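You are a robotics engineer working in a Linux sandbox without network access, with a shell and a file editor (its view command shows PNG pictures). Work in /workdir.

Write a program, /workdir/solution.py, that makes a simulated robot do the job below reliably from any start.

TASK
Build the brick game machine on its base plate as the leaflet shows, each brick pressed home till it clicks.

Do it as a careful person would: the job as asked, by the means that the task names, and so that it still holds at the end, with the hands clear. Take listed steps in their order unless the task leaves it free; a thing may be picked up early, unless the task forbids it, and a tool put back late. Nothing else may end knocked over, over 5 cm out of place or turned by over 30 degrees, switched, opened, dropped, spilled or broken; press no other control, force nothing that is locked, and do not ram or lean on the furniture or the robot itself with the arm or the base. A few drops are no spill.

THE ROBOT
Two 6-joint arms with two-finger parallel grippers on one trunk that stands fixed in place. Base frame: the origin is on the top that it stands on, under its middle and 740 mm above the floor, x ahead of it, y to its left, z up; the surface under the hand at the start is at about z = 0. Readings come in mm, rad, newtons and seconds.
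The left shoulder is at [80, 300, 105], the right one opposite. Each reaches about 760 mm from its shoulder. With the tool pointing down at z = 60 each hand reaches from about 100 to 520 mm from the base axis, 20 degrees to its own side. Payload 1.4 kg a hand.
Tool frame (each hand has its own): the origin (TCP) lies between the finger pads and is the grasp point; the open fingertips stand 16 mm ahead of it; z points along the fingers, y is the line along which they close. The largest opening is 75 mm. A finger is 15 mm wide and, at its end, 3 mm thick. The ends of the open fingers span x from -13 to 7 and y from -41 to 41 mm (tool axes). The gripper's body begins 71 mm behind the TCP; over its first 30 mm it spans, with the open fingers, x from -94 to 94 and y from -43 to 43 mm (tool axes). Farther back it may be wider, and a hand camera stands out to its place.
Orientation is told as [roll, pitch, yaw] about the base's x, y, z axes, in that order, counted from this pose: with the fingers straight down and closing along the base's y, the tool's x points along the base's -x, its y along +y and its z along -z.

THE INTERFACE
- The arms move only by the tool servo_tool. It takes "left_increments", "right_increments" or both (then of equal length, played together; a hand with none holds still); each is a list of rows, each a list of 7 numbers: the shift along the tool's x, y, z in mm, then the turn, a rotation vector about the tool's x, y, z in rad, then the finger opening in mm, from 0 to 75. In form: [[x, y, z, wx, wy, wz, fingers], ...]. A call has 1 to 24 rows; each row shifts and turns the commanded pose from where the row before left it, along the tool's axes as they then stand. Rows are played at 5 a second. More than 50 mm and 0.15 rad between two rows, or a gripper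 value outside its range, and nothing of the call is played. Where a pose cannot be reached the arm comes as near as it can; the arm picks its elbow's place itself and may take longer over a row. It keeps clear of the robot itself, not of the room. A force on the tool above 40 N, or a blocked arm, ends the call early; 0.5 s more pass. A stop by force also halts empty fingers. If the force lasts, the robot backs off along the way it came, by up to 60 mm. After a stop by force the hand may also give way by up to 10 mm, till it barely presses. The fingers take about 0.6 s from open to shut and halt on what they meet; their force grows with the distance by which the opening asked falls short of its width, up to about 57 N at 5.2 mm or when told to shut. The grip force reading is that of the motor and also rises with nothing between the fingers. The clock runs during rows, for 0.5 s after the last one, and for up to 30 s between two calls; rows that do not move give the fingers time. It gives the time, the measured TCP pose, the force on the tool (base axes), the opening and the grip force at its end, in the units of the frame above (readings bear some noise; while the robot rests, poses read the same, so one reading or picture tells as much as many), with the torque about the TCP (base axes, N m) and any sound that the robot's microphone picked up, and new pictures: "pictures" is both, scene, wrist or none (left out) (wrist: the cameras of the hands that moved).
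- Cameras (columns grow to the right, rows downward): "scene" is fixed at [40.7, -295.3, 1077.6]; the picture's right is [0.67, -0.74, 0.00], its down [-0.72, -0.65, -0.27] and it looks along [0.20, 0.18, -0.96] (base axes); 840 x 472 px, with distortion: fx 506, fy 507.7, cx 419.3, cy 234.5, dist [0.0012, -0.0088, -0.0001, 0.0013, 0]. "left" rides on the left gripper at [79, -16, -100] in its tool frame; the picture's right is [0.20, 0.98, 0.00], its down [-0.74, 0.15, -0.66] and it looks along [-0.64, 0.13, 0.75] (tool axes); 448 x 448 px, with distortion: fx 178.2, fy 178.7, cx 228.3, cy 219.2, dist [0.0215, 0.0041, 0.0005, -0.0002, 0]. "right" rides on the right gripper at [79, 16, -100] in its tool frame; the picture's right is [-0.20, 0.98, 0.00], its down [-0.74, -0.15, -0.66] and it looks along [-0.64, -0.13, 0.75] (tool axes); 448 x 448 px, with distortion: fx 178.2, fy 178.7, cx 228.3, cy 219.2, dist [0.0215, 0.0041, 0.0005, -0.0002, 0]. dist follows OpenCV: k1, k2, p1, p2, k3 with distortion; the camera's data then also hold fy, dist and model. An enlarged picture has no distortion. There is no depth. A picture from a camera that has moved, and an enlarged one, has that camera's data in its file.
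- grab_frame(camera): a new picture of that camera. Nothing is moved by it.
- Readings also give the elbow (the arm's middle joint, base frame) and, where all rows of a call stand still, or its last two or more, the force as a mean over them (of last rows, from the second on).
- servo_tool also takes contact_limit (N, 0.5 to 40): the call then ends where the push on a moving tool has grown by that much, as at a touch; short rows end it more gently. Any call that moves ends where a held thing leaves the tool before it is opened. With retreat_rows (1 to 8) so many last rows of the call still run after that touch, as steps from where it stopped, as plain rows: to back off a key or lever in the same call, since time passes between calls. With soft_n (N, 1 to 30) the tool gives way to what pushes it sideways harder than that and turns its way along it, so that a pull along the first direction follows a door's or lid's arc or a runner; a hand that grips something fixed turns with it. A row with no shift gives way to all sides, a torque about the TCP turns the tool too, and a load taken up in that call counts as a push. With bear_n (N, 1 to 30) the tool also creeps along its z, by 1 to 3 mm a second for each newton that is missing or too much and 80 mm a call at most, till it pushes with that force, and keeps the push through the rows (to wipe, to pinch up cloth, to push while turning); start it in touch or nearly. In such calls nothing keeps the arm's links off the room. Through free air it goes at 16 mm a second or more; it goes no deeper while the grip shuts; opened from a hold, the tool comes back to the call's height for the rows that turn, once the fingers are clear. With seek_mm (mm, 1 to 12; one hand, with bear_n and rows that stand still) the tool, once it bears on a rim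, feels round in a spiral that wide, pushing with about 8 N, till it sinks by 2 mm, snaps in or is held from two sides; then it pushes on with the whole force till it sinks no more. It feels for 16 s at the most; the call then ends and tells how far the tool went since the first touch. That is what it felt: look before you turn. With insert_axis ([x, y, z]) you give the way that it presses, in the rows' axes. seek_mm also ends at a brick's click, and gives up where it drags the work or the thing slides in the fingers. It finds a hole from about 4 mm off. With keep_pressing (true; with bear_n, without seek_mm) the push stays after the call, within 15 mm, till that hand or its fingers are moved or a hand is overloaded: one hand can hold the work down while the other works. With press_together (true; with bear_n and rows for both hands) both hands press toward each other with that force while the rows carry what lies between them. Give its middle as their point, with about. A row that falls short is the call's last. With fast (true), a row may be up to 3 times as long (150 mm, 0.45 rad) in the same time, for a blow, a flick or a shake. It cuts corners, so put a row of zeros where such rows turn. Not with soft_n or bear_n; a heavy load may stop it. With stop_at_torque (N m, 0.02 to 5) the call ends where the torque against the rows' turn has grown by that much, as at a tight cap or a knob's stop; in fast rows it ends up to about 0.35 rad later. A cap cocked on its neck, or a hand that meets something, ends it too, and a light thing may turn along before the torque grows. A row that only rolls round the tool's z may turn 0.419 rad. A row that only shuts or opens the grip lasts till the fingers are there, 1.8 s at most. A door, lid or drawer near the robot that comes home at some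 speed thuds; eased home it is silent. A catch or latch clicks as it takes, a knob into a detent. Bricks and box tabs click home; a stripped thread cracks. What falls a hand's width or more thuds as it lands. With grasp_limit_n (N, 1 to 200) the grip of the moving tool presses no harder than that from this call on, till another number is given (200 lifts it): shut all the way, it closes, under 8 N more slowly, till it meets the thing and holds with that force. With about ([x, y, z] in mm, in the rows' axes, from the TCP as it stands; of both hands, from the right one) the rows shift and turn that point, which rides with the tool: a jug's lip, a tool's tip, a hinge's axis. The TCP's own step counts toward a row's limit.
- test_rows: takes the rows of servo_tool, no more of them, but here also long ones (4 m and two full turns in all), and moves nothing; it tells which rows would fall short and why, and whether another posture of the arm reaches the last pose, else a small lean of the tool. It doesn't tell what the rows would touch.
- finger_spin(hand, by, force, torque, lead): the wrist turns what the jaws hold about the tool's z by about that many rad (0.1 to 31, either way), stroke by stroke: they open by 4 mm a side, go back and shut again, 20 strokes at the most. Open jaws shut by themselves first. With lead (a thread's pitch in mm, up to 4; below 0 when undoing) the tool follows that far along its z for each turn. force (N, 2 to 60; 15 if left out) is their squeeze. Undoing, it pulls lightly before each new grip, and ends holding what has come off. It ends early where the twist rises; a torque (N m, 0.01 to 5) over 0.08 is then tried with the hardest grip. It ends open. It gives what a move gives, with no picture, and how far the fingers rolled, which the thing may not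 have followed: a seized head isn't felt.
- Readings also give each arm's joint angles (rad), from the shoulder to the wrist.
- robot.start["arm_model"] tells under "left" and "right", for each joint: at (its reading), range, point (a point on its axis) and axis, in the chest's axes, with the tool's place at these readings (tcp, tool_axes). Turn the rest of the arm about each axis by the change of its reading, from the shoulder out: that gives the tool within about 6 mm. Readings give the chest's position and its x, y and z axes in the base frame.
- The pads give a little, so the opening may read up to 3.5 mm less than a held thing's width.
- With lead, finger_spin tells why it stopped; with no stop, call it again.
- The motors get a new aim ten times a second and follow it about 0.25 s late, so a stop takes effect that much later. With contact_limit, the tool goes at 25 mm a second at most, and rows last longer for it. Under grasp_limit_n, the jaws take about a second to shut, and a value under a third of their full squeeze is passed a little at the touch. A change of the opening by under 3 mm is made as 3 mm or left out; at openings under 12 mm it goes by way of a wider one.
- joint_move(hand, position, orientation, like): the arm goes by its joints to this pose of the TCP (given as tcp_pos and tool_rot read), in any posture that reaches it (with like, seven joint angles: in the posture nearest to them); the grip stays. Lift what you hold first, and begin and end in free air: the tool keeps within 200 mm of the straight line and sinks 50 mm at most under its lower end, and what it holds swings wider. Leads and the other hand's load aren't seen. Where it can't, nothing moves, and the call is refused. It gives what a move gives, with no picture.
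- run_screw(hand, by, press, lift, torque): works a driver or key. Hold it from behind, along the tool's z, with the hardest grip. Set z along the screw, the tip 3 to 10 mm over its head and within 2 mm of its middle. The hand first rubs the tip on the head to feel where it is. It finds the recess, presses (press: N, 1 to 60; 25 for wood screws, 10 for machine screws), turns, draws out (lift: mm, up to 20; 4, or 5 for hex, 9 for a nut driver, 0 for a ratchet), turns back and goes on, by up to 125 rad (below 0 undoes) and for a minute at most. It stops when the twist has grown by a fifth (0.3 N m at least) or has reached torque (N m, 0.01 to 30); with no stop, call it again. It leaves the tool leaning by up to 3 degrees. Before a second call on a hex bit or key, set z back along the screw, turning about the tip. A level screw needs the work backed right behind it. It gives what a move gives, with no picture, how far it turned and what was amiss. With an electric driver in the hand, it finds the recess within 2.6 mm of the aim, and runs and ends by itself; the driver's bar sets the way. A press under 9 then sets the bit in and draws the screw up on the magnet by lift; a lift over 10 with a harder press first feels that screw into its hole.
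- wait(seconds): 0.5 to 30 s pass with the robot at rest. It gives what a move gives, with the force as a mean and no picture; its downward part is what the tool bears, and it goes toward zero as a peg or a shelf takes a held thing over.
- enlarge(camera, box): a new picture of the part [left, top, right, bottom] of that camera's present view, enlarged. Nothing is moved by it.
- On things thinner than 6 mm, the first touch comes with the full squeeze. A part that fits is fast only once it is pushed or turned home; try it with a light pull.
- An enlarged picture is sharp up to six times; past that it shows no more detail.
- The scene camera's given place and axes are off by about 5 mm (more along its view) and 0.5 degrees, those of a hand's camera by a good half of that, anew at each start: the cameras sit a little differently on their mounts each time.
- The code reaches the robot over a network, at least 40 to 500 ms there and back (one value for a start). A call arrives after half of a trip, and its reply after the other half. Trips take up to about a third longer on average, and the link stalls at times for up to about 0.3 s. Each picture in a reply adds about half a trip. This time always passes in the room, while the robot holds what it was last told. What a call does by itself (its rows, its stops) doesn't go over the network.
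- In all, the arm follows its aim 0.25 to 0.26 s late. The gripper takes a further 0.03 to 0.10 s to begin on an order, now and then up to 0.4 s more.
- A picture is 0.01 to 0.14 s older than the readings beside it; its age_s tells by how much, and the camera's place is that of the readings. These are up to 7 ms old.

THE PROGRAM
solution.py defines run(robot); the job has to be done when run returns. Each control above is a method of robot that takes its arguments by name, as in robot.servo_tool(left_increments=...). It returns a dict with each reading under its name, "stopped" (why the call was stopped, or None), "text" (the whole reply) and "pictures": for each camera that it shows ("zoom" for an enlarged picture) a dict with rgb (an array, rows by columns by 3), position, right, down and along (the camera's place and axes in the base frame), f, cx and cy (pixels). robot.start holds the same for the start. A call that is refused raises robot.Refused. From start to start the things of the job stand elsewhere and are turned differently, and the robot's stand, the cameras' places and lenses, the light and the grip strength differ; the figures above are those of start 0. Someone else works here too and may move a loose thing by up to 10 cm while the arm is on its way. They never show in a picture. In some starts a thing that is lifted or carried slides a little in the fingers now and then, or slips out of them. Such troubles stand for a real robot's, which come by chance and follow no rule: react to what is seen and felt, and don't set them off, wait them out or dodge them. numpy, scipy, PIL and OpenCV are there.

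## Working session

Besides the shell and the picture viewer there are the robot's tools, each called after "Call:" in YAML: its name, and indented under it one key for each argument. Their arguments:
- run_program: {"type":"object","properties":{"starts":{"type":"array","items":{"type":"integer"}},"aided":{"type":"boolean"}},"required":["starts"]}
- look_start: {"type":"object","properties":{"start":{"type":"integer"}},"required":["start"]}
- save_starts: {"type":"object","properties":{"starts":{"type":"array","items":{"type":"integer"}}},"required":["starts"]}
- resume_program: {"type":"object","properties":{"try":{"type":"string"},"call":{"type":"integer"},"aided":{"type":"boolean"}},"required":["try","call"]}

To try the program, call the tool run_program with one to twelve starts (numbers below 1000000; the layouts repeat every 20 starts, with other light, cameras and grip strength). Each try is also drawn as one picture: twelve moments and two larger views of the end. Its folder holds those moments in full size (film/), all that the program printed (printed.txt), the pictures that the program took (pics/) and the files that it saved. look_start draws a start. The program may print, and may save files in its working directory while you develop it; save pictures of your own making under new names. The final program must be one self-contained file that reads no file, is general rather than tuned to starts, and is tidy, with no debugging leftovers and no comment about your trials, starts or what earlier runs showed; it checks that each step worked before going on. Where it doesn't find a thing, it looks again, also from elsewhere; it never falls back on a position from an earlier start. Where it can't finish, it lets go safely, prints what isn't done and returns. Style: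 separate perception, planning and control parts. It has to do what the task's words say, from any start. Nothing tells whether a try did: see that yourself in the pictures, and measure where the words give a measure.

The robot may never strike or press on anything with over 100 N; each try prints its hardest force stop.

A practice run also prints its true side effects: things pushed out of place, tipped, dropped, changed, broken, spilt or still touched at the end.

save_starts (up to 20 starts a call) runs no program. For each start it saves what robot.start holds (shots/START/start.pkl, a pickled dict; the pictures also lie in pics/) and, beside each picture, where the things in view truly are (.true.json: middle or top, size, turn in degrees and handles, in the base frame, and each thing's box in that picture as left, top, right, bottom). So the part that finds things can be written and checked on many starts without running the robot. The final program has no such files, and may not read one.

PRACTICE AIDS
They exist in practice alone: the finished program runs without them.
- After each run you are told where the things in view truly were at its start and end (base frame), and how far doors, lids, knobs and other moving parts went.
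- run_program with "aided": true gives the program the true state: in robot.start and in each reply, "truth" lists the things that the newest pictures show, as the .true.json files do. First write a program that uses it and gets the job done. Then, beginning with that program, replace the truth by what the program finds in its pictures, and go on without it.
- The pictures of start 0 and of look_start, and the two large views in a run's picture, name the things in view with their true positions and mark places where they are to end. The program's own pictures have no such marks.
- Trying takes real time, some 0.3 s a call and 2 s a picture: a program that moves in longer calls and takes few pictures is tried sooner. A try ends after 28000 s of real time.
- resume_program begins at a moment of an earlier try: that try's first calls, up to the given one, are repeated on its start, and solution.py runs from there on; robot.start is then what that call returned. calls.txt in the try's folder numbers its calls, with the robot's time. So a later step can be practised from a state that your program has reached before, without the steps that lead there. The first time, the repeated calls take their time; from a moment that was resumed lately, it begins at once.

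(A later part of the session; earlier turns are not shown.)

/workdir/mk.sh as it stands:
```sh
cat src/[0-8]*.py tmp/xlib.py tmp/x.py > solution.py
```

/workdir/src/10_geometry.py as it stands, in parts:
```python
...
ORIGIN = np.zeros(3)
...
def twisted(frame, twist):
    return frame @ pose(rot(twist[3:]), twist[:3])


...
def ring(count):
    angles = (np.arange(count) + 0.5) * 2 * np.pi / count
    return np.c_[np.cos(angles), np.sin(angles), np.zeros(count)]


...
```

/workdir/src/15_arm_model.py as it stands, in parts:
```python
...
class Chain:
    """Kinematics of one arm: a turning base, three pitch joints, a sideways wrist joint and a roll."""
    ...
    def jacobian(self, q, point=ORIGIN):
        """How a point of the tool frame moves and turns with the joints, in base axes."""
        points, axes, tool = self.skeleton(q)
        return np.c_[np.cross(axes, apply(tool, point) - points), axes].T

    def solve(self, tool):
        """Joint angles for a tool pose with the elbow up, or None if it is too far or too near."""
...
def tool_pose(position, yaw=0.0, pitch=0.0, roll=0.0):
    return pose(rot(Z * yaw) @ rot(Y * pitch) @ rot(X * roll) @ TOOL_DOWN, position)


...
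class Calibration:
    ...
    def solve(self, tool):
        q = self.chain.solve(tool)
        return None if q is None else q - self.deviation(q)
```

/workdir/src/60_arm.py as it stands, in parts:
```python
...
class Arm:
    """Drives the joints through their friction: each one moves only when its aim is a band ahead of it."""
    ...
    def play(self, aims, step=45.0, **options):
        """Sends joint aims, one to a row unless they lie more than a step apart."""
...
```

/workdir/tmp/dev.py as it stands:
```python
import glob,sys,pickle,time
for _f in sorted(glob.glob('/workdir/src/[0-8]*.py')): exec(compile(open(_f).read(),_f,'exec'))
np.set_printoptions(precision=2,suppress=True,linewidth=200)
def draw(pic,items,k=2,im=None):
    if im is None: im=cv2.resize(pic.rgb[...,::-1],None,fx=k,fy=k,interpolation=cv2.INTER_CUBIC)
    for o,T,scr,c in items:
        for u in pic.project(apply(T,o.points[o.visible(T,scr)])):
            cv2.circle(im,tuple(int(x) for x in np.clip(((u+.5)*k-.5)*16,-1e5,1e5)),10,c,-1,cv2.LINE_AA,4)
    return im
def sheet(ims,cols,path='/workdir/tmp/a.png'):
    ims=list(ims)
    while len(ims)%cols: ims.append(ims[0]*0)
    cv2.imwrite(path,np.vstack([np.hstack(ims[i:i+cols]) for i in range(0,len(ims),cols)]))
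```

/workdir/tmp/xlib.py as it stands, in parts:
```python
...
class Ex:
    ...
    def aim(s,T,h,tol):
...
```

Call:
run_program:
  starts: [8,2]
  aided: true

```text
start 8: the program ran to its end; ended at 569 s after 325 calls; force stops 0; side effects: none; picture: runs/015_start8/film.png
truly, at the start (base frame, mm): grey base plate middle [319.0, -134.0, 14.0], turned -124.0 degrees; purple two-by-four brick middle [472.0, 128.0, 21.0], turned 3.0 degrees; purple two-by-four brick middle [321.0, 280.0, 21.0], turned 137.0 degrees; black two-by-two brick middle [324.0, 108.0, 21.0], turned 136.0 degrees; purple two-by-four brick middle [388.0, 52.0, 21.0], turned -176.0 degrees; purple one-by-two brick middle [177.0, -350.0, 12.0], turned -33.0 degrees; purple one-by-two brick middle [250.0, -280.0, 21.0], turned -78.0 degrees; purple two-by-four brick middle [443.0, -38.0, 21.0], turned -151.0 degrees; purple two-by-four brick middle [213.0, 286.0, 16.0], turned 83.0 degrees; teal two-by-four sloped brick middle [314.0, -345.0, 21.0], turned 173.0 degrees; black two-by-four building plate middle [380.0, -431.0, 14.0], turned 173.0 degrees; red round brick middle [211.0, -101.0, 12.0], turned -55.0 degrees; white one-by-two building plate middle [187.0, -256.0, 5.0], turned -3.0 degrees; teal two-by-four brick middle [321.0, -266.0, 21.0], turned 93.0 degrees; purple one-by-four brick middle [216.0, 213.0, 19.0], turned 41.0 degrees; yellow two-by-four brick middle [471.0, -402.0, 21.0], turned -114.0 degrees
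truly, at the end (base frame, mm): grey base plate middle [322.0, -146.0, 14.0], turned -126.0 degrees; purple two-by-four brick middle [472.0, 128.0, 21.0], turned 3.0 degrees; purple two-by-four brick middle [321.0, 280.0, 21.0], turned 137.0 degrees; black two-by-two brick middle [324.0, 108.0, 21.0], turned 136.0 degrees; purple two-by-four brick middle [388.0, 52.0, 21.0], turned -176.0 degrees; purple one-by-two brick middle [177.0, -350.0, 12.0], turned -33.0 degrees; purple one-by-two brick middle [325.0, -128.0, 46.0], turned -126.0 degrees; purple two-by-four brick middle [443.0, -38.0, 21.0], turned -151.0 degrees; purple two-by-four brick middle [213.0, 286.0, 16.0], turned 83.0 degrees; purple one-by-four brick middle [203.0, -482.0, 17.0], turned 129.0 degrees; teal two-by-four sloped brick middle [314.0, -345.0, 21.0], turned 173.0 degrees; black two-by-four building plate middle [365.0, -483.0, 14.0], turned 171.0 degrees; red round brick middle [293.0, -118.0, 31.0], turned 171.0 degrees; white one-by-two building plate middle [187.0, -256.0, 5.0], turned -3.0 degrees; teal two-by-four brick middle [309.0, -136.0, 27.0], turned 54.0 degrees; purple one-by-four brick middle [216.0, 213.0, 19.0], turned 41.0 degrees
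.6  2.7 -1.9  1.3 -0.3 -1.7] W [ 322.7 -145.7    9.4]
aim [1.4, 1.1, 0.9, 1.0, 0.8, 0.4]
    touch 0.74 0.54 rel [ 0.5 -0.2  1.6 -0.2 -0.5 -0.1] hand [ 0.6  2.6 -1.8  1.4 -0.4 -1.7] W [ 322.5 -146.5    8.5]
    F12 [-0.3, 1.3, 2.5] [] 0.65 0.57 rel [  9.6   0.5 -12.2   0.2  -3.5   0.1] hand [ 0.6  2.8 -1.9  1.3 -0.3 -1.8] W [ 323.4 -147.1    8.9]
    F18 [-0.2, 1.1, 3.4] [] 0.71 0.55 rel [ 18.6  -0.3 -20.5   0.6  -5.4   0.9] hand [ 0.7  2.8 -1.9  1.4 -0.4 -1.6] W [ 324.8 -149.1    8.5]
    F24 [-1.6, 0.2, 9.3] [] 0.69 0.54 rel [ 18.6  -0.4 -20.3   0.8  -5.2   1.2] hand [ 0.7  2.7 -1.8  1.5 -0.4 -1.4] W [ 325.  -149.5    8.1]
    F30 [-0.8, 1.9, 15.6] [] 0.69 0.55 rel [ 18.6  -0.4 -20.4   0.7  -5.1   1.3] hand [ 0.6  2.7 -1.9  1.4 -0.3 -1.3] W [ 325.  -150.     7.5]
    open 0.17 0.58 rel [15.2  0.6 -7.6 -0.4 -8.2  0.9] hand [-1.8  3.3 -1.3 -0.1 -3.4 -1.4] W [ 323.9 -148.7    9.7]
aim [0.6]
## purple 1x2 brick 0.82 grasp err [ 0.46 -0.12 -0.04 -0.    0.   -0.  ]
open 30.2 55.9
    high 0.81 0.49 rel [ 1.   4.8 23.3  0.4  0.1 -0.3] hand [ 0.8  3.3  0.   0.5 -0.1 -0.1] W [ 323.  -149.5    9.3]
aim [0.6]
    hover 0.81 0.50 rel [ 1.9  1.3  8.5  0.7  0.1 -0.4] hand [ 0.9  3.2  0.2  0.6 -0.5 -0.3] W [ 324.2 -146.9    9.3]
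aim [1.3, 1.1, 0.8, 0.7]
    touch 0.84 0.50 rel [-0.6  0.5  3.  -0.  -0.1 -0.1] hand [ 0.9  3.3  0.1  0.6 -0.4 -0.3] W [ 324.  -148.1    8.3]
    L0.5 0.83 0.50 rel [-0.7  0.5  2.9 -0.1  0.3  0.1] hand [ 0.8  3.3  0.1  0.5 -0.1 -0.1] W [ 323.7 -148.4    8.3]
    L1 0.83 0.50 rel [-0.7  0.5  3.  -0.1  0.2  0. ] hand [ 0.8  3.3  0.1  0.5 -0.2 -0.1] W [ 323.5 -148.4    8.2]
    L1.5 0.81 0.50 rel [-0.6  0.5  3.  -0.   0.   0. ] hand [ 0.9  3.3  0.1  0.5 -0.3 -0.2] W [ 321.9 -148.8    8.4]
    L2 0.83 0.50 rel [-0.6  0.5  2.9 -0.1  0.2  0.1] hand [ 0.8  3.3  0.1  0.5 -0.1 -0.1] W [ 321.8 -148.8    8.5]
    L2.5 0.83 0.50 rel [ 0.2  0.6  2.2 -0.5 -0.7  0.3] hand [ 0.7  3.1  0.4  0.7 -0.  -0.1] W [ 317.6 -149.9    8.6]
    F12 [-0.7, 0.4, 8.3] [] 0.85 0.50 rel [ 0.3  0.6 -0.3 -0.4 -0.8  0.2] hand [ 0.6  3.1  0.6  1.   0.1 -0.1] W [ 320.  -149.9    7.6]
    F18 [-0.7, 0.3, 16.1] [] 0.84 0.50 rel [ 0.3  0.6 -0.3 -0.3 -0.9  0.1] hand [ 0.6  3.1  0.7  1.   0.  -0.3] W [ 319.9 -149.9    7.3]
    F24 [2.6, 0.8, 22.0] ['heard: click'] 0.83 0.50 rel [ 0.3  0.6 -0.7  0.5  0.5  0.2] hand [ 0.2  3.4  1.1  1.9  1.4 -0.1] W [ 319.5 -150.7    6.5]
    open 0.84 0.48 rel [ 0.4  0.5 -0.5  0.5  0.4  0.1] hand [ 0.2  3.3  1.2  1.9  1.2 -0.3] W [ 319.5 -148.9    8.9]

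start 2: the program ran to its end; ended at 410 s after 271 calls; force stops 0; side effects: none; picture: runs/015_start2/film.png
truly, at the start (base frame, mm): grey base plate middle [340.0, -116.0, 14.0], turned -88.0 degrees; purple two-by-four brick middle [438.0, 128.0, 21.0], turned 87.0 degrees; purple two-by-four brick middle [443.0, 301.0, 18.0], turned 143.0 degrees; black two-by-two brick middle [330.0, -11.0, 21.0], turned 81.0 degrees; purple two-by-four brick middle [264.0, 306.0, 12.0], turned -3.0 degrees; purple one-by-two brick middle [303.0, -430.0, 21.0], turned -151.0 degrees; purple one-by-two brick middle [173.0, -194.0, 12.0], turned 88.0 degrees; purple two-by-four brick middle [457.0, -51.0, 21.0], turned -81.0 degrees; purple two-by-four brick middle [334.0, 63.0, 21.0], turned -70.0 degrees; teal two-by-four sloped brick middle [457.0, -388.0, 21.0], turned 108.0 degrees; black two-by-four building plate middle [396.0, -223.0, 14.0], turned -54.0 degrees; red round brick middle [100.0, 133.0, 12.0], turned -161.0 degrees; white one-by-two building plate middle [270.0, -219.0, 14.0], turned 167.0 degrees; teal two-by-four brick middle [340.0, -363.0, 21.0], turned 89.0 degrees; purple one-by-four brick middle [262.0, 21.0, 21.0], turned -29.0 degrees; yellow two-by-four brick middle [317.0, -500.0, 21.0], turned 134.0 degrees
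truly, at the end (base frame, mm): grey base plate middle [331.0, -112.0, 14.0], turned -88.0 degrees; purple two-by-four brick middle [438.0, 128.0, 21.0], turned 87.0 degrees; purple two-by-four brick middle [443.0, 301.0, 18.0], turned 143.0 degrees; black two-by-two brick middle [330.0, -11.0, 21.0], turned 81.0 degrees; purple two-by-four brick middle [264.0, 306.0, 12.0], turned -3.0 degrees; purple one-by-two brick middle [350.0, -97.0, 27.0], turned -97.0 degrees; purple one-by-two brick middle [173.0, -194.0, 12.0], turned 88.0 degrees; purple two-by-four brick middle [457.0, -51.0, 21.0], turned -81.0 degrees; purple two-by-four brick middle [334.0, 63.0, 21.0], turned -70.0 degrees; teal two-by-four sloped brick middle [457.0, -388.0, 21.0], turned 108.0 degrees; black two-by-four building plate middle [299.0, -113.0, 40.0], turned -88.0 degrees; red round brick middle [100.0, 133.0, 12.0], turned -161.0 degrees; white one-by-two building plate middle [292.0, -129.0, 47.0], turned 92.0 degrees; teal two-by-four brick middle [315.0, -112.0, 27.0], turned 92.0 degrees; purple one-by-four brick middle [262.0, 21.0, 21.0], turned -29.0 degrees; yellow two-by-four brick middle [317.0, -500.0, 21.0], turned 134.0 degrees
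 rel [ 0.2  0.5 -1.1  1.5  1.2  0.3] hand [ 0.5  3.1 -2.3  6.  -0.7 -0.6] W [ 338.5 -119.4    6.3]
aim [0.6]
    hover 0.71 0.64 rel [ 0.3  0.6 -1.3  1.8  0.5  0. ] hand [ 0.6  3.2 -2.6  5.8 -1.4 -0.9] W [ 339.3 -118.3   18. ]
aim [0.8, 0.8, 0.9, 0.9, 1.0, 1.1, 1.0, 1.5]
    touch 0.75 0.66 rel [ 0.3  0.5 -1.   1.6 -0.4 -0.3] hand [ 0.6  2.8 -2.3  4.7 -2.1 -1.3] W [ 340.9 -117.8   13.2]
    F12 [-0.6, 0.3, 4.6] ['heard: pop'] 0.74 0.71 rel [ 0.2  0.5 -0.8 -1.4  0.6  0.4] hand [ 0.5  2.9 -2.5  4.7 -0.3 -0.4] W [ 349.2 -114.4    9.3]
    open 0.71 0.69 rel [ 0.2  0.4 -0.5 -1.5 -0.5 -0.1] hand [ 0.6  2.8 -2.7  4.6 -0.9 -0.9] W [ 348.2 -113.7    9.7]
aim [1.1, 0.4]
## purple 1x2 brick 0.87 grasp err [-0.49  0.2  -0.67 -0.   -0.   -0.  ]
open 30.3 52.4
    high 0.81 0.66 rel [-2.4 -3.9 18.9 -0.6 -0.  -0. ] hand [ 0.4 -0.2 -0.6 -0.1  0.2 -0.1] W [ 348.1 -114.7    9.4]
aim [1.3]
    hover 0.82 0.66 rel [-2.3 -0.3  9.1 -7.2  0.9  0.5] hand [-0.1 -0.6  0.7 -8.2  0.8 -0. ] W [ 348.9 -114.8    9.4]
aim [1.5, 1.6, 1.6, 1.7, 1.7, 1.2, 1.2, 1.3]
    touch 0.79 0.66 rel [ 2.7  4.3  3.6  0.3 -0.3 -1.1] hand [ 0.2  0.1 -0.2 -8.1  0.3 -0.4] W [ 345.5 -113.7    8.7]
    L0.5 0.77 0.67 rel [ 2.7  4.4  3.4  0.3 -0.2 -1.2] hand [ 0.2  0.1 -0.4 -8.2  0.3 -0.4] W [ 345.3 -113.4    8.6]
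    L1 0.78 0.67 rel [ 2.7  4.4  3.4  0.3 -0.2 -1.2] hand [ 0.2  0.2 -0.5 -8.2  0.4 -0.4] W [ 345.  -113.1    8.7]
    L1.5 0.79 0.67 rel [ 2.8  4.5  3.3  0.2 -0.4 -1.3] hand [ 0.3  0.2 -0.6 -8.2  0.2 -0.5] W [ 344.6 -113.2    8.4]
    L2 0.78 0.67 rel [ 2.8  4.5  3.3  0.2 -0.4 -1.3] hand [ 0.3  0.2 -0.6 -8.3  0.2 -0.5] W [ 344.5 -113.2    8.4]
    L2.5 0.77 0.67 rel [ 2.7  4.3  3.4  0.3 -0.3 -1.3] hand [ 0.2  0.1 -0.4 -8.1  0.3 -0.5] W [ 344.3 -113.     8.4]
    L3 0.77 0.68 rel [ 2.7  4.3  3.5  0.1 -0.2 -1.3] hand [ 0.2  0.1 -0.3 -8.1  0.2 -0.6] W [ 343.3 -112.8    8.5]
    L3.5 0.79 0.68 rel [ 2.7  4.2  3.6 -0.4  0.2 -1.1] hand [ 0.2  0.1 -0.2 -8.1  0.2 -0.5] W [ 340.8 -111.1    8.7]
    L4 0.82 0.68 rel [ 2.6  4.1  3.6 -1.3  0.6 -0.9] hand [ 0.2  0.1 -0.2 -8.1  0.  -0.5] W [ 336.4 -109.5    8.6]
    F12 [-1.2, 0.2, 14.2] [] 0.79 0.69 rel [ 2.6  4.1  3.5 -1.2  0.9 -0.8] hand [ 0.2  0.1 -0.2 -8.1  0.2 -0.4] W [ 338.6 -110.4    8.1]
    F18 [-1.0, -0.1, 20.6] ['heard: click'] 0.81 0.68 rel [ 2.7  4.3  3.2 -1.1  0.4 -0.8] hand [ 0.4  0.1 -0.  -8.  -0.1 -0.4] W [ 338.5 -110.7    7.9]
    open 0.30 0.67 rel [ 1.5  1.9  6.4 -1.   2.  -8. ] hand [-0.9 -1.9  3.4 -8.   1.  -7.6] W [ 338.  -109.3    9.1]
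```

```bash
cd /workdir; f(){ sed -E 's/ +/ /g; s/\[ /[/g; s/ \]/]/g; s/ hand \[[^]]*\]//' $1 | grep -v '^aim' | grep -v high; }; f runs/015_start8/printed.txt | head -24; echo; f runs/015_start2/printed.txt | head -88
```

```text
mount 0.5494398726792019 [2.3 -0.97 3.27 -0.01 0. 0.]
offsets [0. -7.8 -11.59 19.82 34.46 30.25] [4.62 0.54 0. 0. 0. -0.01] [-0.3 -0.04 0.18]
## teal 2x4 brick 0.81 grasp err [0.19 0.1 1.12 -0. 0.01 0.]
open 62.7 56.0
 hover 0.80 0.78 rel [3.6 2.7 10.2 0.8 0.7 -0.2] W [316.3 -135.8 9.3]
 touch 0.81 0.79 rel [2.7 -0.1 4. 0.1 -0.1 -0.3] W [316. -136.5 7.9]
 L0.5 0.81 0.78 rel [2.7 -0.2 4.1 0.1 0. -0.3] W [316.1 -136.3 7.8]
 L1 0.81 0.79 rel [2.6 -0.2 4. 0.1 0. -0.3] W [316.2 -136.2 8.]
 L1.5 0.81 0.79 rel [2.6 -0.2 4. 0.1 0. -0.3] W [316.1 -135.9 8.]
 L2 0.81 0.79 rel [2.6 -0.1 3.9 0.1 0.1 -0.3] W [317. -135.3 8.]
 L2.5 0.81 0.78 rel [2.6 -0.1 3.9 0.1 0.1 -0.3] W [317.2 -134.8 8.2]
 L3 0.81 0.79 rel [2.5 -0.2 4. 0.1 0.1 -0.3] W [317.4 -134.7 8.3]
 L3.5 0.81 0.79 rel [2.5 -0.2 4. 0. 0.2 -0.3] W [317.5 -134.6 8.1]
 L4 0.82 0.78 rel [2.5 -0.2 4. 0. 0.2 -0.3] W [317.7 -134.5 8.4]
 F12 [-3.5, -1.7, 12.8] [] 0.81 0.78 rel [2.5 -0.1 4. 0.1 0.1 -0.3] W [317.3 -136.3 7.6]
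 F18 [-2.9, -2.8, 18.6] [] 0.81 0.79 rel [2.5 -0.1 3.9 0.1 0.1 -0.3] W [317.3 -136.4 6.9]
 F24 [-2.3, 0.1, 23.8] [] 0.81 0.79 rel [2.5 -0.1 4. 0.1 0.1 -0.3] W [316. -137.2 4.6]
 F30 [-3.6, -2.0, 28.2] [] 0.82 0.79 rel [2.5 -0.1 3.9 0.1 0. -0.4] W [314.2 -138.4 2.]
 hover 0.80 0.78 rel [-0.6 0.5 5.7 0.4 0.8 -0.1] W [317.2 -135. 9.]
 touch 0.81 0.79 rel [-0.1 -0.6 4.1 0.1 0. -0.1] W [317.4 -136.1 8.2]
 F12 [-5.8, -3.8, 11.8] [] 0.81 0.78 rel [-0.1 -0.6 4.1 0.1 -0.1 -0.1] W [316.9 -136.6 7.4]
 F18 [-5.0, -1.9, 17.0] [] 0.82 0.78 rel [-0. -0.5 4.1 0.1 -0.1 -0.] W [317.4 -137.1 6.9]
 F24 [-2.6, -2.1, 23.2] [] 0.82 0.79 rel [-0.1 -0.5 4.1 0.2 -0.1 -0.1] W [316.4 -136.8 5.4]
 F30 [-1.9, -0.7, 25.2] [] 0.81 0.79 rel [-0. -0.5 4.1 0.3 -0.1 0.] W [314.5 -138.4 2.2]

mount 0.5673145749827601 [-1.97 -0. -4.87 -0. 0. -0.]
offsets [-0. -7.8 -19.17 -21.97 -11.1 -13.74] [-0.79 7.17 0. 0. 0. 0.01] [-0.54 0.13 -0.54]
## teal 2x4 brick 0.86 grasp err [-0.39 -0.23 0.06 -0. -0. 0.]
open 62.7 51.6
 hover 0.84 0.80 rel [-0.2 2.3 9.8 1. 0.1 -0.] W [348.3 -114.6 9.4]
 touch 0.84 0.80 rel [-0.3 3.4 3.8 0.4 -0. 0.1] W [348.1 -114.7 8.8]
 L0.5 0.85 0.80 rel [-0.3 3.4 3.8 0.3 -0. 0.1] W [347.8 -114.9 8.9]
 L1 0.84 0.80 rel [-0.3 3.4 3.8 0.3 -0. 0.1] W [347.4 -114.7 8.7]
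 L1.5 0.83 0.81 rel [-0.3 3.4 3.8 0.3 0. 0.1] W [346.2 -114.9 8.8]
 L2 0.82 0.80 rel [-0.3 3.3 3.9 0.3 0.1 0.1] W [345.8 -114.8 8.8]
 L2.5 0.84 0.80 rel [-0.3 3.4 3.8 0.2 0.1 0.1] W [345.5 -115.2 9.]
 L3 0.82 0.81 rel [-0.3 3.3 3.8 -0. 0. 0.] W [344.1 -115.5 8.9]
 L3.5 0.85 0.81 rel [-0.3 3.2 3.9 -0.8 -0.1 -0.1] W [341.6 -116.7 9.1]
 L4 0.84 0.81 rel [-0.3 3.2 4. -1.6 -0.5 -0.3] W [337.2 -117.5 8.9]
 F12 [-0.1, 1.3, 13.4] [] 0.84 0.81 rel [-0.3 3.1 4.1 -1.8 -0.6 -0.3] W [339.7 -118.4 8.1]
 F18 [0.4, 0.5, 19.5] [] 0.83 0.80 rel [-0.3 3.1 4.1 -1.8 -0.6 -0.3] W [339.7 -118.3 7.9]
 F24 [-0.9, -0.2, 24.6] [] 0.84 0.81 rel [-0.3 3.1 4.1 -1.9 -0.5 -0.3] W [339.5 -118.5 7.2]
 F30 [0.3, -0.3, 28.1] [] 0.84 0.80 rel [-0.4 3.1 4.1 -2. -0.2 -0.3] W [337. -119.6 3.4]
 hover 0.85 0.80 rel [3.5 -0. 4. 0.4 -0.1 -0.2] W [338.2 -116.3 9.6]
 touch 0.85 0.81 rel [0.1 0.4 3.1 0.1 -0.4 0.] W [338.2 -116.9 9.]
 F12 [-2.4, -2.9, 9.5] [] 0.84 0.80 rel [0.2 0.4 2.9 0.1 -0.4 0.] W [338.2 -116.8 8.6]
 F18 [-1.6, -1.2, 14.4] [] 0.85 0.80 rel [0.1 0.4 2.7 0.1 -0.5 0.] W [338.3 -117.4 8.1]
 F24 [-0.3, -1.6, 20.4] [] 0.86 0.82 rel [0.2 0.4 0. -0.3 -0.5 0.] W [338.6 -117.4 7.7]
 F30 [-0.5, 0.2, 25.3] [] 0.85 0.82 rel [0.1 0.4 0.1 -0.3 -0.5 0.] W [337.7 -118.3 6.9]
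 hover 0.84 0.33 rel [-1.7 -2. 6.5 1.5 2. 1.] W [342.1 -118.8 12.1]
 touch 0.85 0.79 rel [0.1 0.4 0.1 -0.9 -0.3 -0.] W [340.4 -119.9 10.5]
 F12 [-3.9, -3.5, 10.4] [] 0.86 0.79 rel [0.1 0.4 0.1 -1.2 -0.3 -0.1] W [340.5 -120.1 9.9]
 F18 [-1.5, -1.4, 16.6] [] 0.85 0.78 rel [0.1 0.4 0.1 -1.2 -0.4 -0.1] W [340.7 -120.3 9.8]
 F24 [-5.1, -4.7, 21.3] [] 0.86 0.78 rel [0.1 0.4 0.1 -1.2 -0.3 -0.1] W [340.7 -120.3 9.1]
 F30 [-2.9, -3.1, 25.1] [] 0.86 0.80 rel [0.1 0.4 0.1 -1.2 -0.3 -0.1] W [340.3 -120.4 6.9]
 hover 0.84 0.35 rel [-0.1 0.5 2.2 3.2 0.2 0.2] W [342.1 -119.8 15.1]
 touch 0.84 0.78 rel [0.1 0.4 0.2 -2.1 -0.1 -0.1] W [341.7 -119.6 12.4]
 F12 [-2.5, -0.4, 8.8] [] 0.84 0.78 rel [0.1 0.4 0.3 -2.5 -0. -0.1] W [344.4 -118.5 10.8]
 F18 [-3.2, -0.9, 13.3] [] 0.85 0.78 rel [0.1 0.4 0.4 -2.7 -0. -0.] W [344.4 -119. 10.]
 F24 [-1.6, -1.3, 19.9] [] 0.82 0.79 rel [0.1 0.3 0.4 -2.7 -0.1 -0.1] W [344.6 -118.8 9.8]
 F30 [-1.5, -2.3, 25.7] [] 0.85 0.79 rel [0.1 0.3 0.4 -3.1 -0. -0.1] W [344.2 -117.9 8.6]
 open 0.87 0.81 rel [0.1 0.3 0.5 -3.1 -0.1 -0.1] W [342.6 -118.3 9.5]
## black 2x4 plate 0.79 grasp err [-0.5 0.56 -0.44 -0.01 -0. 0.]
open 62.8 52.1
 hover 0.72 0.75 rel [0.5 0.3 9.6 0.7 0.4 -0.3] W [343.2 -117.1 9.5]
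 touch 0.72 0.70 rel [0.2 1.6 3.9 0.4 0.2 -0.1] W [342.8 -116.9 8.6]
 L0.5 0.71 0.70 rel [0.2 1.6 3.9 0.5 0.3 -0.1] W [342.7 -116.7 8.6]
 L1 0.71 0.71 rel [0.2 1.6 4. 0.4 0.3 -0.] W [342.2 -116.9 8.7]
 L1.5 0.71 0.70 rel [0.2 1.6 3.9 0.4 0.3 -0.] W [341.9 -117. 8.6]
 L2 0.71 0.70 rel [0.2 1.6 3.9 0.4 0.3 -0.] W [341.6 -116.9 8.7]
 L2.5 0.72 0.70 rel [0.2 1.6 4. 0.4 0.3 -0.1] W [340.4 -117.6 8.7]
 L3 0.72 0.70 rel [0.2 1.6 4. 0.4 0.3 -0.] W [340.2 -117.6 8.8]
 L3.5 0.71 0.70 rel [0.2 1.6 3.9 0.4 0.3 -0.] W [339.9 -117.6 8.8]
 L4 0.72 0.71 rel [0.1 1.5 4. -0.2 0. -0.2] W [337.6 -117.8 8.9]
 F12 [-1.7, 0.4, 10.5] [] 0.72 0.69 rel [0.2 1.3 1.2 -0.6 -0.1 -0.1] W [340.7 -117.8 8.5]
 F18 [-0.3, 0.8, 16.3] ['heard: click'] 0.71 0.74 rel [0.1 0.6 -0.1 -0.5 -0.2 -0.1] W [340.9 -118.1 8.6]
 open 0.72 0.74 rel [0. 0.5 0. -0.6 -0. -0.] W [340.4 -117.5 9.9]
## white 1x2 plate 0.69 grasp err [-0.13 -0.42 0.16 0. -0. 0.]
open 30.3 51.9
 hover 0.73 0.62 rel [0.1 1.6 11.9 1.5 -1.1 -0.5] W [340.5 -118.1 9.8]
 touch 0.73 0.72 rel [0.1 1.8 2.8 -0.1 0.2 0.2] W [340.8 -118.2 9.4]
 L0.5 0.74 0.74 rel [0.1 1.6 3. -0.6 -0.3 0.] W [340.6 -118.2 9.2]
 L1 0.75 0.74 rel [0.1 1.6 3. -0.6 -0.4 -0.] W [339.9 -118. 9.2]
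 L1.5 0.73 0.73 rel [0.1 1.6 3. -0.7 -0.4 -0.] W [339.5 -118.3 8.9]
 L2 0.73 0.73 rel [0.1 1.6 3. -0.7 0.3 0.5] W [339.1 -118.8 9.3]
 L2.5 0.71 0.71 rel [0.3 0.6 1.8 -2.1 0.3 -0.3] W [336. -118.1 9.]
 F12 [-0.1, 0.9, 10.6] [] 0.70 0.73 rel [0.3 0.6 -0.8 -1.2 0.6 -0.1] W [339.2 -118.7 8.8]
 F18 [1.0, 2.4, 17.6] [] 0.70 0.72 rel [0.3 0.8 -1.3 0.1 1. 0.1] W [339.4 -118.9 8.5]
 F24 [-1.1, 1.0, 21.6] [] 0.71 0.72 rel [0.2 0.7 -1.3 1.6 1. 0.1] W [339.8 -119.1 8.1]
 F30 [-1.3, 0.9, 28.4] [] 0.73 0.67 rel [0.2 0.5 -1.1 1.5 1.2 0.3] W [338.5 -119.4 6.3]
 hover 0.71 0.64 rel [0.3 0.6 -1.3 1.8 0.5 0.] W [339.3 -118.3 18.]
 touch 0.75 0.66 rel [0.3 0.5 -1. 1.6 -0.4 -0.3] W [340.9 -117.8 13.2]
 F12 [-0.6, 0.3, 4.6] ['heard: pop'] 0.74 0.71 rel [0.2 0.5 -0.8 -1.4 0.6 0.4] W [349.2 -114.4 9.3]
 open 0.71 0.69 rel [0.2 0.4 -0.5 -1.5 -0.5 -0.1] W [348.2 -113.7 9.7]
## purple 1x2 brick 0.87 grasp err [-0.49 0.2 -0.67 -0. -0. -0.]
open 30.3 52.4
 hover 0.82 0.66 rel [-2.3 -0.3 9.1 -7.2 0.9 0.5] W [348.9 -114.8 9.4]
 touch 0.79 0.66 rel [2.7 4.3 3.6 0.3 -0.3 -1.1] W [345.5 -113.7 8.7]
 L0.5 0.77 0.67 rel [2.7 4.4 3.4 0.3 -0.2 -1.2] W [345.3 -113.4 8.6]
 L1 0.78 0.67 rel [2.7 4.4 3.4 0.3 -0.2 -1.2] W [345. -113.1 8.7]
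 L1.5 0.79 0.67 rel [2.8 4.5 3.3 0.2 -0.4 -1.3] W [344.6 -113.2 8.4]
 L2 0.78 0.67 rel [2.8 4.5 3.3 0.2 -0.4 -1.3] W [344.5 -113.2 8.4]
 L2.5 0.77 0.67 rel [2.7 4.3 3.4 0.3 -0.3 -1.3] W [344.3 -113. 8.4]
 L3 0.77 0.68 rel [2.7 4.3 3.5 0.1 -0.2 -1.3] W [343.3 -112.8 8.5]
 L3.5 0.79 0.68 rel [2.7 4.2 3.6 -0.4 0.2 -1.1] W [340.8 -111.1 8.7]
 L4 0.82 0.68 rel [2.6 4.1 3.6 -1.3 0.6 -0.9] W [336.4 -109.5 8.6]
 F12 [-1.2, 0.2, 14.2] [] 0.79 0.69 rel [2.6 4.1 3.5 -1.2 0.9 -0.8] W [338.6 -110.4 8.1]
 F18 [-1.0, -0.1, 20.6] ['heard: click'] 0.81 0.68 rel [2.7 4.3 3.2 -1.1 0.4 -0.8] W [338.5 -110.7 7.9]
 open 0.30 0.67 rel [1.5 1.9 6.4 -1. 2. -8.] W [338. -109.3 9.1]
```

```bash
cd /workdir && ls -la --time-style=full-iso runs/015_start8/printed.txt runs/015_start2/printed.txt runs/015_start*/solution.py runs/015_start*/log.pkl; ls -la --time-style=full-iso runs/015_start2/pics | sed -n '4p;$p';ls -la --time-style=full-iso runs/015_start8/pics | sed -n '4p;$p'; python3 - <<'E'
import pickle
for r in ('015_start8','015_start2'):
    L=pickle.load(open(f'/workdir/runs/{r}/log.pkl','rb'))
    print(r,sum(n=='enlarge' for n,k,x in L),sum(len(k.get('right_increments',[])) for n,k,x in L),[(i+1,n,[l for l in x['text'].split('\n') if 'heard' in l]) for i,(n,k,x) in enumerate(L) if 'heard' in x['text']])
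    print([x['text'] for n,k,x in L if n=='enlarge'][5], [list(x) for n,k,x in L if n=='enlarge'][5], [list(x) for n,k,x in L if 'heard' in x['text']][0])
E
f(){ sed -E 's/ +/ /g; s/\[ /[/g; s/ \]/]/g' $1 | grep -v '^aim' | grep -v '^ L'; }; f runs/015_start8/printed.txt | sed -n '18,48p'
```

```text
-rw-r--r-- 1 agent agent 53546136 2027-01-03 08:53:10.184328573 +0000 runs/015_start2/log.pkl
-rw-r--r-- 1 agent agent    10451 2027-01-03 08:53:08.908328519 +0000 runs/015_start2/printed.txt
-rw-r--r-- 1 agent agent    41534 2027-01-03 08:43:28.576304042 +0000 runs/015_start2/solution.py
-rw-r--r-- 1 agent agent 67013198 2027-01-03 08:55:12.384333727 +0000 runs/015_start8/log.pkl
-rw-r--r-- 1 agent agent    13420 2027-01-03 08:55:11.116333674 +0000 runs/015_start8/printed.txt
-rw-r--r-- 1 agent agent    41534 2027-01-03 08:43:28.597024679 +0000 runs/015_start8/solution.py
-rw-r--r-- 1 agent agent    273 1970-01-01 00:00:00.000000000 +0000 000_left.json
-rw-r--r-- 1 agent agent 238752 1970-01-01 00:00:00.000000000 +0000 311_zoom.png
-rw-r--r-- 1 agent agent    274 1970-01-01 00:00:00.000000000 +0000 000_left.json
-rw-r--r-- 1 agent agent 263314 1970-01-01 00:00:00.000000000 +0000 368_zoom.png
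015_start8 109 1576 [(162, 'servo_tool', ['heard: click']), (320, 'servo_tool', ['heard: click'])]
3.87 times; it has an f, cx and cy of its own ['stopped', 'text', '3.87 times; it has an f, cx and cy of its own', 'truth', 'pictures'] ['stopped', 'text', 't', 'left_tcp_pos', 'left_tool_rot', 'left_contact_force', 'left_torque', 'left_gripper_width', 'left_grasp_force', 'left_joint angles', 'left_elbow', 'right_tcp_pos', 'right_tool_rot', 'right_contact_force', 'right_torque', 'right_gripper_width', 'right_grasp_force', 'right_joint angles', 'right_elbow', "right joints allow a turn about the tool's z of", 'chest position', 'chest axes', 'heard', 'truth', 'pictures']
015_start2 87 1371 [(152, 'servo_tool', ['heard: click']), (213, 'servo_tool', ['heard: pop']), (266, 'servo_tool', ['heard: click'])]
4.01 times; it has an f, cx and cy of its own ['stopped', 'text', '4.01 times; it has an f, cx and cy of its own', 'truth', 'pictures'] ['stopped', 'text', 't', 'left_tcp_pos', 'left_tool_rot', 'left_contact_force', 'left_torque', 'left_gripper_width', 'left_grasp_force', 'left_joint angles', 'left_elbow', 'right_tcp_pos', 'right_tool_rot', 'right_contact_force', 'right_torque', 'right_gripper_width', 'right_grasp_force', 'right_joint angles', 'right_elbow', "right joints allow a turn about the tool's z of", 'chest position', 'chest axes', 'heard', 'truth', 'pictures']
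 hover 0.79 0.79 rel [1. -0.7 6.6 0.4 0.2 -0.] hand [0.6 2.8 1. 1.3 -0.3 -0.3] W [317.9 -136.5 9.]
 touch 0.81 0.79 rel [0.2 0.3 3. 0.3 -0.3 -0.] hand [0.6 2.8 1.1 1.4 -0.3 -0.3] W [317.5 -137.1 8.3]
 F12 [-3.1, 1.4, 11.0] [] 0.80 0.78 rel [0.1 0.3 3. 0.3 -0.1 0.1] hand [0.6 2.8 1.1 1.4 -0.2 -0.3] W [317.7 -137.5 7.7]
 F18 [-1.3, 0.5, 16.6] [] 0.81 0.78 rel [0.2 0.3 2.7 0.2 -0.3 -0.] hand [0.6 2.9 1. 1.4 -0.3 -0.3] W [317.4 -137.9 7.2]
 F24 [-0.5, 0.6, 21.8] [] 0.83 0.79 rel [0.2 0.4 -0.1 0.2 -0.6 -0.1] hand [0.7 2.9 1. 1.5 -0.3 -0.3] W [317.4 -137.9 6.6]
 F30 [-1.6, 0.5, 24.6] [] 0.83 0.80 rel [0.1 0.4 -0. 0.2 -0.6 -0.] hand [0.6 2.9 1. 1.5 -0.3 -0.3] W [315.2 -139.5 3.2]
 hover 0.82 0.76 rel [0.2 0.3 -0. 0.2 -0.6 -0.1] hand [0.6 2.9 1. 1.5 -0.3 -0.4] W [317.3 -138.2 12.8]
 touch 0.81 0.75 rel [0.2 0.4 -0. 0.2 -0.6 -0.] hand [0.6 2.9 1. 1.5 -0.3 -0.4] W [316.1 -138.9 11.6]
 F12 [-0.3, 0.1, 7.3] [] 0.83 0.79 rel [0.2 0.3 -0. -0.2 -0.4 -0.] hand [0.6 2.9 1. 1.5 -0.3 -0.3] W [314.7 -140.8 8.4]
 F18 [-1.9, -0.3, 13.2] [] 0.82 0.79 rel [0.2 0.4 -0. -0.2 -0.4 -0.] hand [0.6 2.9 1. 1.5 -0.3 -0.3] W [314.2 -141.4 7.5]
 F24 [0.4, 1.5, 20.5] [] 0.82 0.79 rel [0.2 0.3 0. -0.2 -0.5 -0.1] hand [0.6 2.9 1. 1.5 -0.3 -0.4] W [314.4 -141.5 7.]
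 F30 [-1.3, 0.6, 22.9] [] 0.82 0.79 rel [0.2 0.3 -0. -0.2 -0.5 -0.] hand [0.7 2.9 1. 1.5 -0.3 -0.4] W [312.5 -142.7 5.4]
 open 0.82 0.80 rel [0.1 0.3 -0. -0.2 -0.5 -0.] hand [0.4 3.5 -11.5 1.3 -0.5 -0.3] W [315.9 -139.8 9.4]
## black 2x4 plate 0.10 grasp err [-0.58 0.13 -1.77 0. -0.01 -0.]
open 0.0 43.5
 high 0.25 0.80 rel [3. -1.2 15.4 -1.6 -1.6 -0.7] hand [-2.5 0.4 -4.9 -0.8 -1.2 -0.4] W [313.9 -140.2 9.1]
 hover 0.27 0.80 rel [2.5 1.2 9.7 3.5 2.6 1.5] hand [-2.8 1.8 -4.5 2.6 0.9 1.5] W [316. -138. 9.4]
 touch 0.32 0.74 rel [0.1 -7.2 -6.8 3.7 0.7 0.3] hand [-2.8 -3.8 -7.9 6.5 2.8 1.3] W [315.9 -140.6 8.7]
 F12 [-3.2, -0.1, 8.6] [] 0.33 0.74 rel [0. -7. -7.4 3.8 -1.1 -0.4] hand [-2.8 -3.6 -8.5 6.4 1.1 0.5] W [316.2 -141.2 8.2]
 F18 [-1.5, 1.0, 13.6] [] 0.34 0.77 rel [-0.1 -6.7 -7.9 3.6 -3.4 -1.3] hand [-3. -3.1 -8.8 6.3 -1.2 -0.4] W [316.2 -141.5 7.7]
 F24 [-0.6, 1.2, 19.7] ['heard: click'] 0.33 0.77 rel [0.1 -6.8 -7.8 3.5 -1.6 -0.6] hand [-2.9 -3.1 -8.5 6.3 0.7 0.4] W [316.4 -141.9 6.8]
 open 0.35 0.76 rel [0.3 -6.7 -8.4 3.6 -2. -0.8] hand [-2. -0.8 -9.4 6.7 0.3 0.4] W [316.6 -141.8 9.1]
## red round brick 0.76 grasp err [-0.94 -1.42 -2.76 0.01 -0. 0.]
open 14.3 56.0
 high 0.63 0.55 rel [-0.3 -1. 14.2 1. -0. 0.2] hand [0.3 2.3 -1.1 1.4 0.4 -0.1] W [314.7 -143. 9.8]
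 hover 0.69 0.55 rel [1.3 -0.5 5.8 -0.3 0.2 0.3] hand [0.5 2.9 -2.2 1. 0.3 -0.2] W [317.1 -141.8 9.6]
 touch 0.69 0.55 rel [1.6 -0.6 2. -0.2 -0.8 0.1] hand [0.5 2.6 -1.7 1.3 0.1 -0.2] W [317.4 -141.8 9.]
 F12 [-0.8, -1.3, 7.8] [] 0.60 0.57 rel [5.2 12.6 -2.3 2.3 -2.1 -1.] hand [0.6 3. -2.4 0.9 -0. -0.8] W [316.3 -141.1 8.2]
 F18 [0.7, 0.4, 15.1] [] 0.63 0.57 rel [5.2 12.5 -2.3 2.4 -2. -1.] hand [0.6 2.9 -2.3 1. 0. -0.8] W [316.7 -142. 7.6]
 F24 [1.8, -0.4, 21.5] [] 0.64 0.57 rel [5. 12.2 -1.7 2.7 -2. -1.1] hand [0.5 2.6 -1.8 1.3 0.1 -1.] W [316.3 -142.3 7.]
 F30 [1.8, -0.6, 25.2] [] 0.61 0.57 rel [5.2 12.6 -2.4 2.3 -2.2 -1.3] hand [0.7 3. -2.5 0.8 -0.1 -1.1] W [314.5 -143.5 5.2]
```

View /workdir/runs/015_start8/film.png

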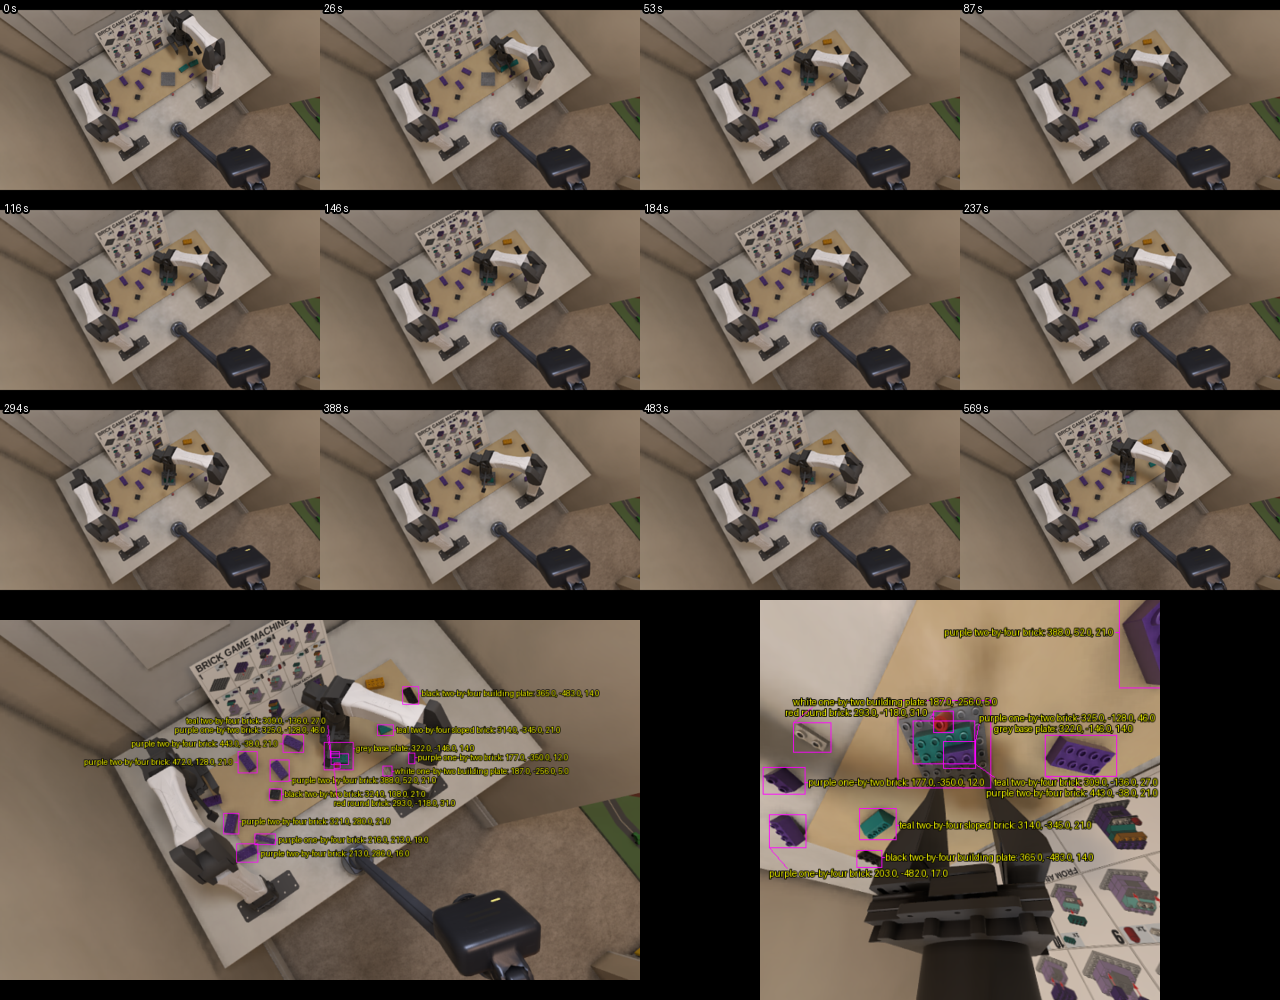

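```bash
cd /workdir
python3 - <<'E'
import pickle
exec(open('/workdir/tmp/dev.py').read())
for r,s in (('015_start8',8),('015_start2',2)):
    L=pickle.load(open(f'/workdir/runs/{r}/log.pkl','rb'))
    st=pickle.load(open(f'shots/{s}/start.pkl','rb'))
    c=Chain(st['arm_model']['right'],np.round(st['chest position']),-1)
    A=tool_pose(st['right_tcp_pos'],*st['right_tool_rot'][::-1])
    for i,(n,k,x) in enumerate(L):
        if n!='servo_tool':continue
        for row in k['right_increments']: A=twisted(A,np.array(row[:6]))
        if x['right_contact_force'][2]>24 and i<210: print(r,i+1,x['right_contact_force'],x['right_gripper_width'],c.solve(A).round(4).tolist())
E
```

```text
015_start8 51 [-3.6, -2.0, 28.2] 62.7 [0.488, 0.3482, 2.0048, 0.9476, 1.6483, 1.0564]
015_start8 70 [-1.9, -0.7, 25.2] 62.7 [0.4906, 0.3575, 1.9818, 0.9578, 1.6583, 1.0584]
015_start8 87 [-1.6, 0.5, 24.6] 62.7 [0.4807, 0.3536, 1.9876, 0.9447, 1.6545, 1.0459]
015_start8 210 [1.8, -0.6, 25.2] 14.3 [0.5694, 0.3608, 1.864, 1.0753, 1.6628, 1.128]
015_start2 49 [-0.9, -0.2, 24.6] 62.7 [0.5255, 0.514, 1.7331, 0.9959, 1.629, 0.5042]
015_start2 51 [0.3, -0.3, 28.1] 62.7 [0.5255, 0.5367, 1.7483, 0.9708, 1.6402, 0.5046]
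015_start2 70 [-0.5, 0.2, 25.3] 62.7 [0.5488, 0.4938, 1.7836, 0.9703, 1.6411, 0.5142]
015_start2 89 [-2.9, -3.1, 25.1] 62.7 [0.5453, 0.5381, 1.7379, 0.9991, 1.6581, 0.5419]
015_start2 108 [-1.5, -2.3, 25.7] 62.7 [0.5315, 0.5727, 1.6826, 1.0258, 1.6299, 0.5294]
015_start2 193 [-1.3, 0.9, 28.4] 24.2 [0.4971, 0.3835, 1.8313, 1.0334, 1.5916, 0.4418]
```

```bash
cd /workdir && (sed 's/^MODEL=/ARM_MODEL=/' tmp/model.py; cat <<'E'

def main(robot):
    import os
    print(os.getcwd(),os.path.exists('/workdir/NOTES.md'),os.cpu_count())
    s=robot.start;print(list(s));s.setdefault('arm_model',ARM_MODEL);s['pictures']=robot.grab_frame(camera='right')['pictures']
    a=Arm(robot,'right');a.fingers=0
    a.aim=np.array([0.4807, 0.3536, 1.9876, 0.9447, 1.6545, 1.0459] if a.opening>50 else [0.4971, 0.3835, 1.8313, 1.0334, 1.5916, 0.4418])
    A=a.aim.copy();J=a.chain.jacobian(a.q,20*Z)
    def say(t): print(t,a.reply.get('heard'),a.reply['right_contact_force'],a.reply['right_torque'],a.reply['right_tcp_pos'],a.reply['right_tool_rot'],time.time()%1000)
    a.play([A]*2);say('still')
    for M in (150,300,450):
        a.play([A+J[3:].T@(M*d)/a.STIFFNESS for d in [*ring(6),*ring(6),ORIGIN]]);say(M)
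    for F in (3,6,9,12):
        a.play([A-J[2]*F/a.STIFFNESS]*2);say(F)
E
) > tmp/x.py && sh mk.sh
```

```text
(no output)
```

Call:
resume_program:
  try: "015_start8"
  call: 87

```text
start 8: the program ran to its end; ended at 161 s after 9 calls; force stops 0; side effects: cabinet is still touched; picture: runs/016_start8/film.png
truly, at the start (base frame, mm): grey base plate middle [319.0, -134.0, 14.0], turned -124.0 degrees; purple two-by-four brick middle [472.0, 128.0, 21.0], turned 3.0 degrees; purple two-by-four brick middle [321.0, 280.0, 21.0], turned 137.0 degrees; black two-by-two brick middle [324.0, 108.0, 21.0], turned 136.0 degrees; purple two-by-four brick middle [388.0, 52.0, 21.0], turned -176.0 degrees; purple one-by-two brick middle [177.0, -350.0, 12.0], turned -33.0 degrees; purple one-by-two brick middle [250.0, -280.0, 21.0], turned -78.0 degrees; purple two-by-four brick middle [443.0, -38.0, 21.0], turned -151.0 degrees; purple two-by-four brick middle [213.0, 286.0, 16.0], turned 83.0 degrees; teal two-by-four sloped brick middle [314.0, -345.0, 21.0], turned 173.0 degrees; black two-by-four building plate middle [380.0, -431.0, 14.0], turned 173.0 degrees; red round brick middle [211.0, -101.0, 12.0], turned -55.0 degrees; white one-by-two building plate middle [187.0, -256.0, 5.0], turned -3.0 degrees; teal two-by-four brick middle [321.0, -266.0, 21.0], turned 93.0 degrees; purple one-by-four brick middle [216.0, 213.0, 19.0], turned 41.0 degrees; yellow two-by-four brick middle [471.0, -402.0, 21.0], turned -114.0 degrees
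truly, at the end (base frame, mm): grey base plate middle [320.0, -133.0, 14.0], turned -124.0 degrees; purple two-by-four brick middle [472.0, 128.0, 21.0], turned 3.0 degrees; purple two-by-four brick middle [321.0, 280.0, 21.0], turned 137.0 degrees; black two-by-two brick middle [324.0, 108.0, 21.0], turned 136.0 degrees; purple two-by-four brick middle [388.0, 52.0, 21.0], turned -176.0 degrees; purple one-by-two brick middle [177.0, -350.0, 12.0], turned -33.0 degrees; purple one-by-two brick middle [250.0, -280.0, 21.0], turned -78.0 degrees; purple two-by-four brick middle [443.0, -38.0, 21.0], turned -151.0 degrees; purple two-by-four brick middle [213.0, 286.0, 16.0], turned 83.0 degrees; purple one-by-four brick middle [203.0, -482.0, 17.0], turned 129.0 degrees; teal two-by-four sloped brick middle [314.0, -345.0, 21.0], turned 173.0 degrees; black two-by-four building plate middle [380.0, -431.0, 14.0], turned 173.0 degrees; red round brick middle [211.0, -101.0, 12.0], turned -55.0 degrees; white one-by-two building plate middle [187.0, -256.0, 5.0], turned -3.0 degrees; teal two-by-four brick middle [306.0, -124.0, 27.0], turned 56.0 degrees; purple one-by-four brick middle [216.0, 213.0, 19.0], turned 41.0 degrees
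/workdir/runs/016_start8 True 2
['stopped', 'text', 't', 'left_tcp_pos', 'left_tool_rot', 'left_contact_force', 'left_torque', 'left_gripper_width', 'left_grasp_force', 'left_joint angles', 'left_elbow', 'right_tcp_pos', 'right_tool_rot', 'right_contact_force', 'right_torque', 'right_gripper_width', 'right_grasp_force', 'right_joint angles', 'right_elbow', "right joints allow a turn about the tool's z of", 'chest position', 'chest axes', 'pictures', 'arm_model']
still None [-1.7, -0.1, 24.8] [0.22, -0.33, -0.1] [300.7, -122.6, 33.0] [0.0, 0.049, -0.569] 779.6551866531372
150 None [-3.0, 0.0, 25.6] [0.34, -0.6, -0.17] [300.8, -122.6, 32.9] [0.0, 0.049, -0.569] 785.6505355834961
300 None [-1.8, 1.7, 25.9] [0.37, -0.58, -0.19] [300.8, -122.7, 33.5] [0.001, 0.047, -0.569] 791.3143861293793
450 None [0.2, 0.9, 26.6] [0.28, -0.42, -0.12] [301.1, -122.2, 34.3] [0.004, 0.047, -0.569] 797.2319631576538
3 None [1.1, 1.9, 28.3] [0.36, -0.5, -0.12] [300.5, -122.6, 31.9] [-0.003, 0.049, -0.569] 799.5698034763336
6 None [-2.4, 0.2, 30.7] [0.34, -0.68, -0.14] [300.5, -122.8, 31.4] [-0.005, 0.05, -0.569] 801.502516746521
9 None [-0.9, 1.6, 30.9] [0.35, -0.44, -0.16] [300.4, -123.0, 31.2] [-0.005, 0.049, -0.569] 803.5585422515869
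12 None [-1.6, -0.4, 33.0] [0.47, -0.49, -0.14] [300.5, -123.1, 30.8] [-0.005, 0.049, -0.569] 805.4230396747589
```

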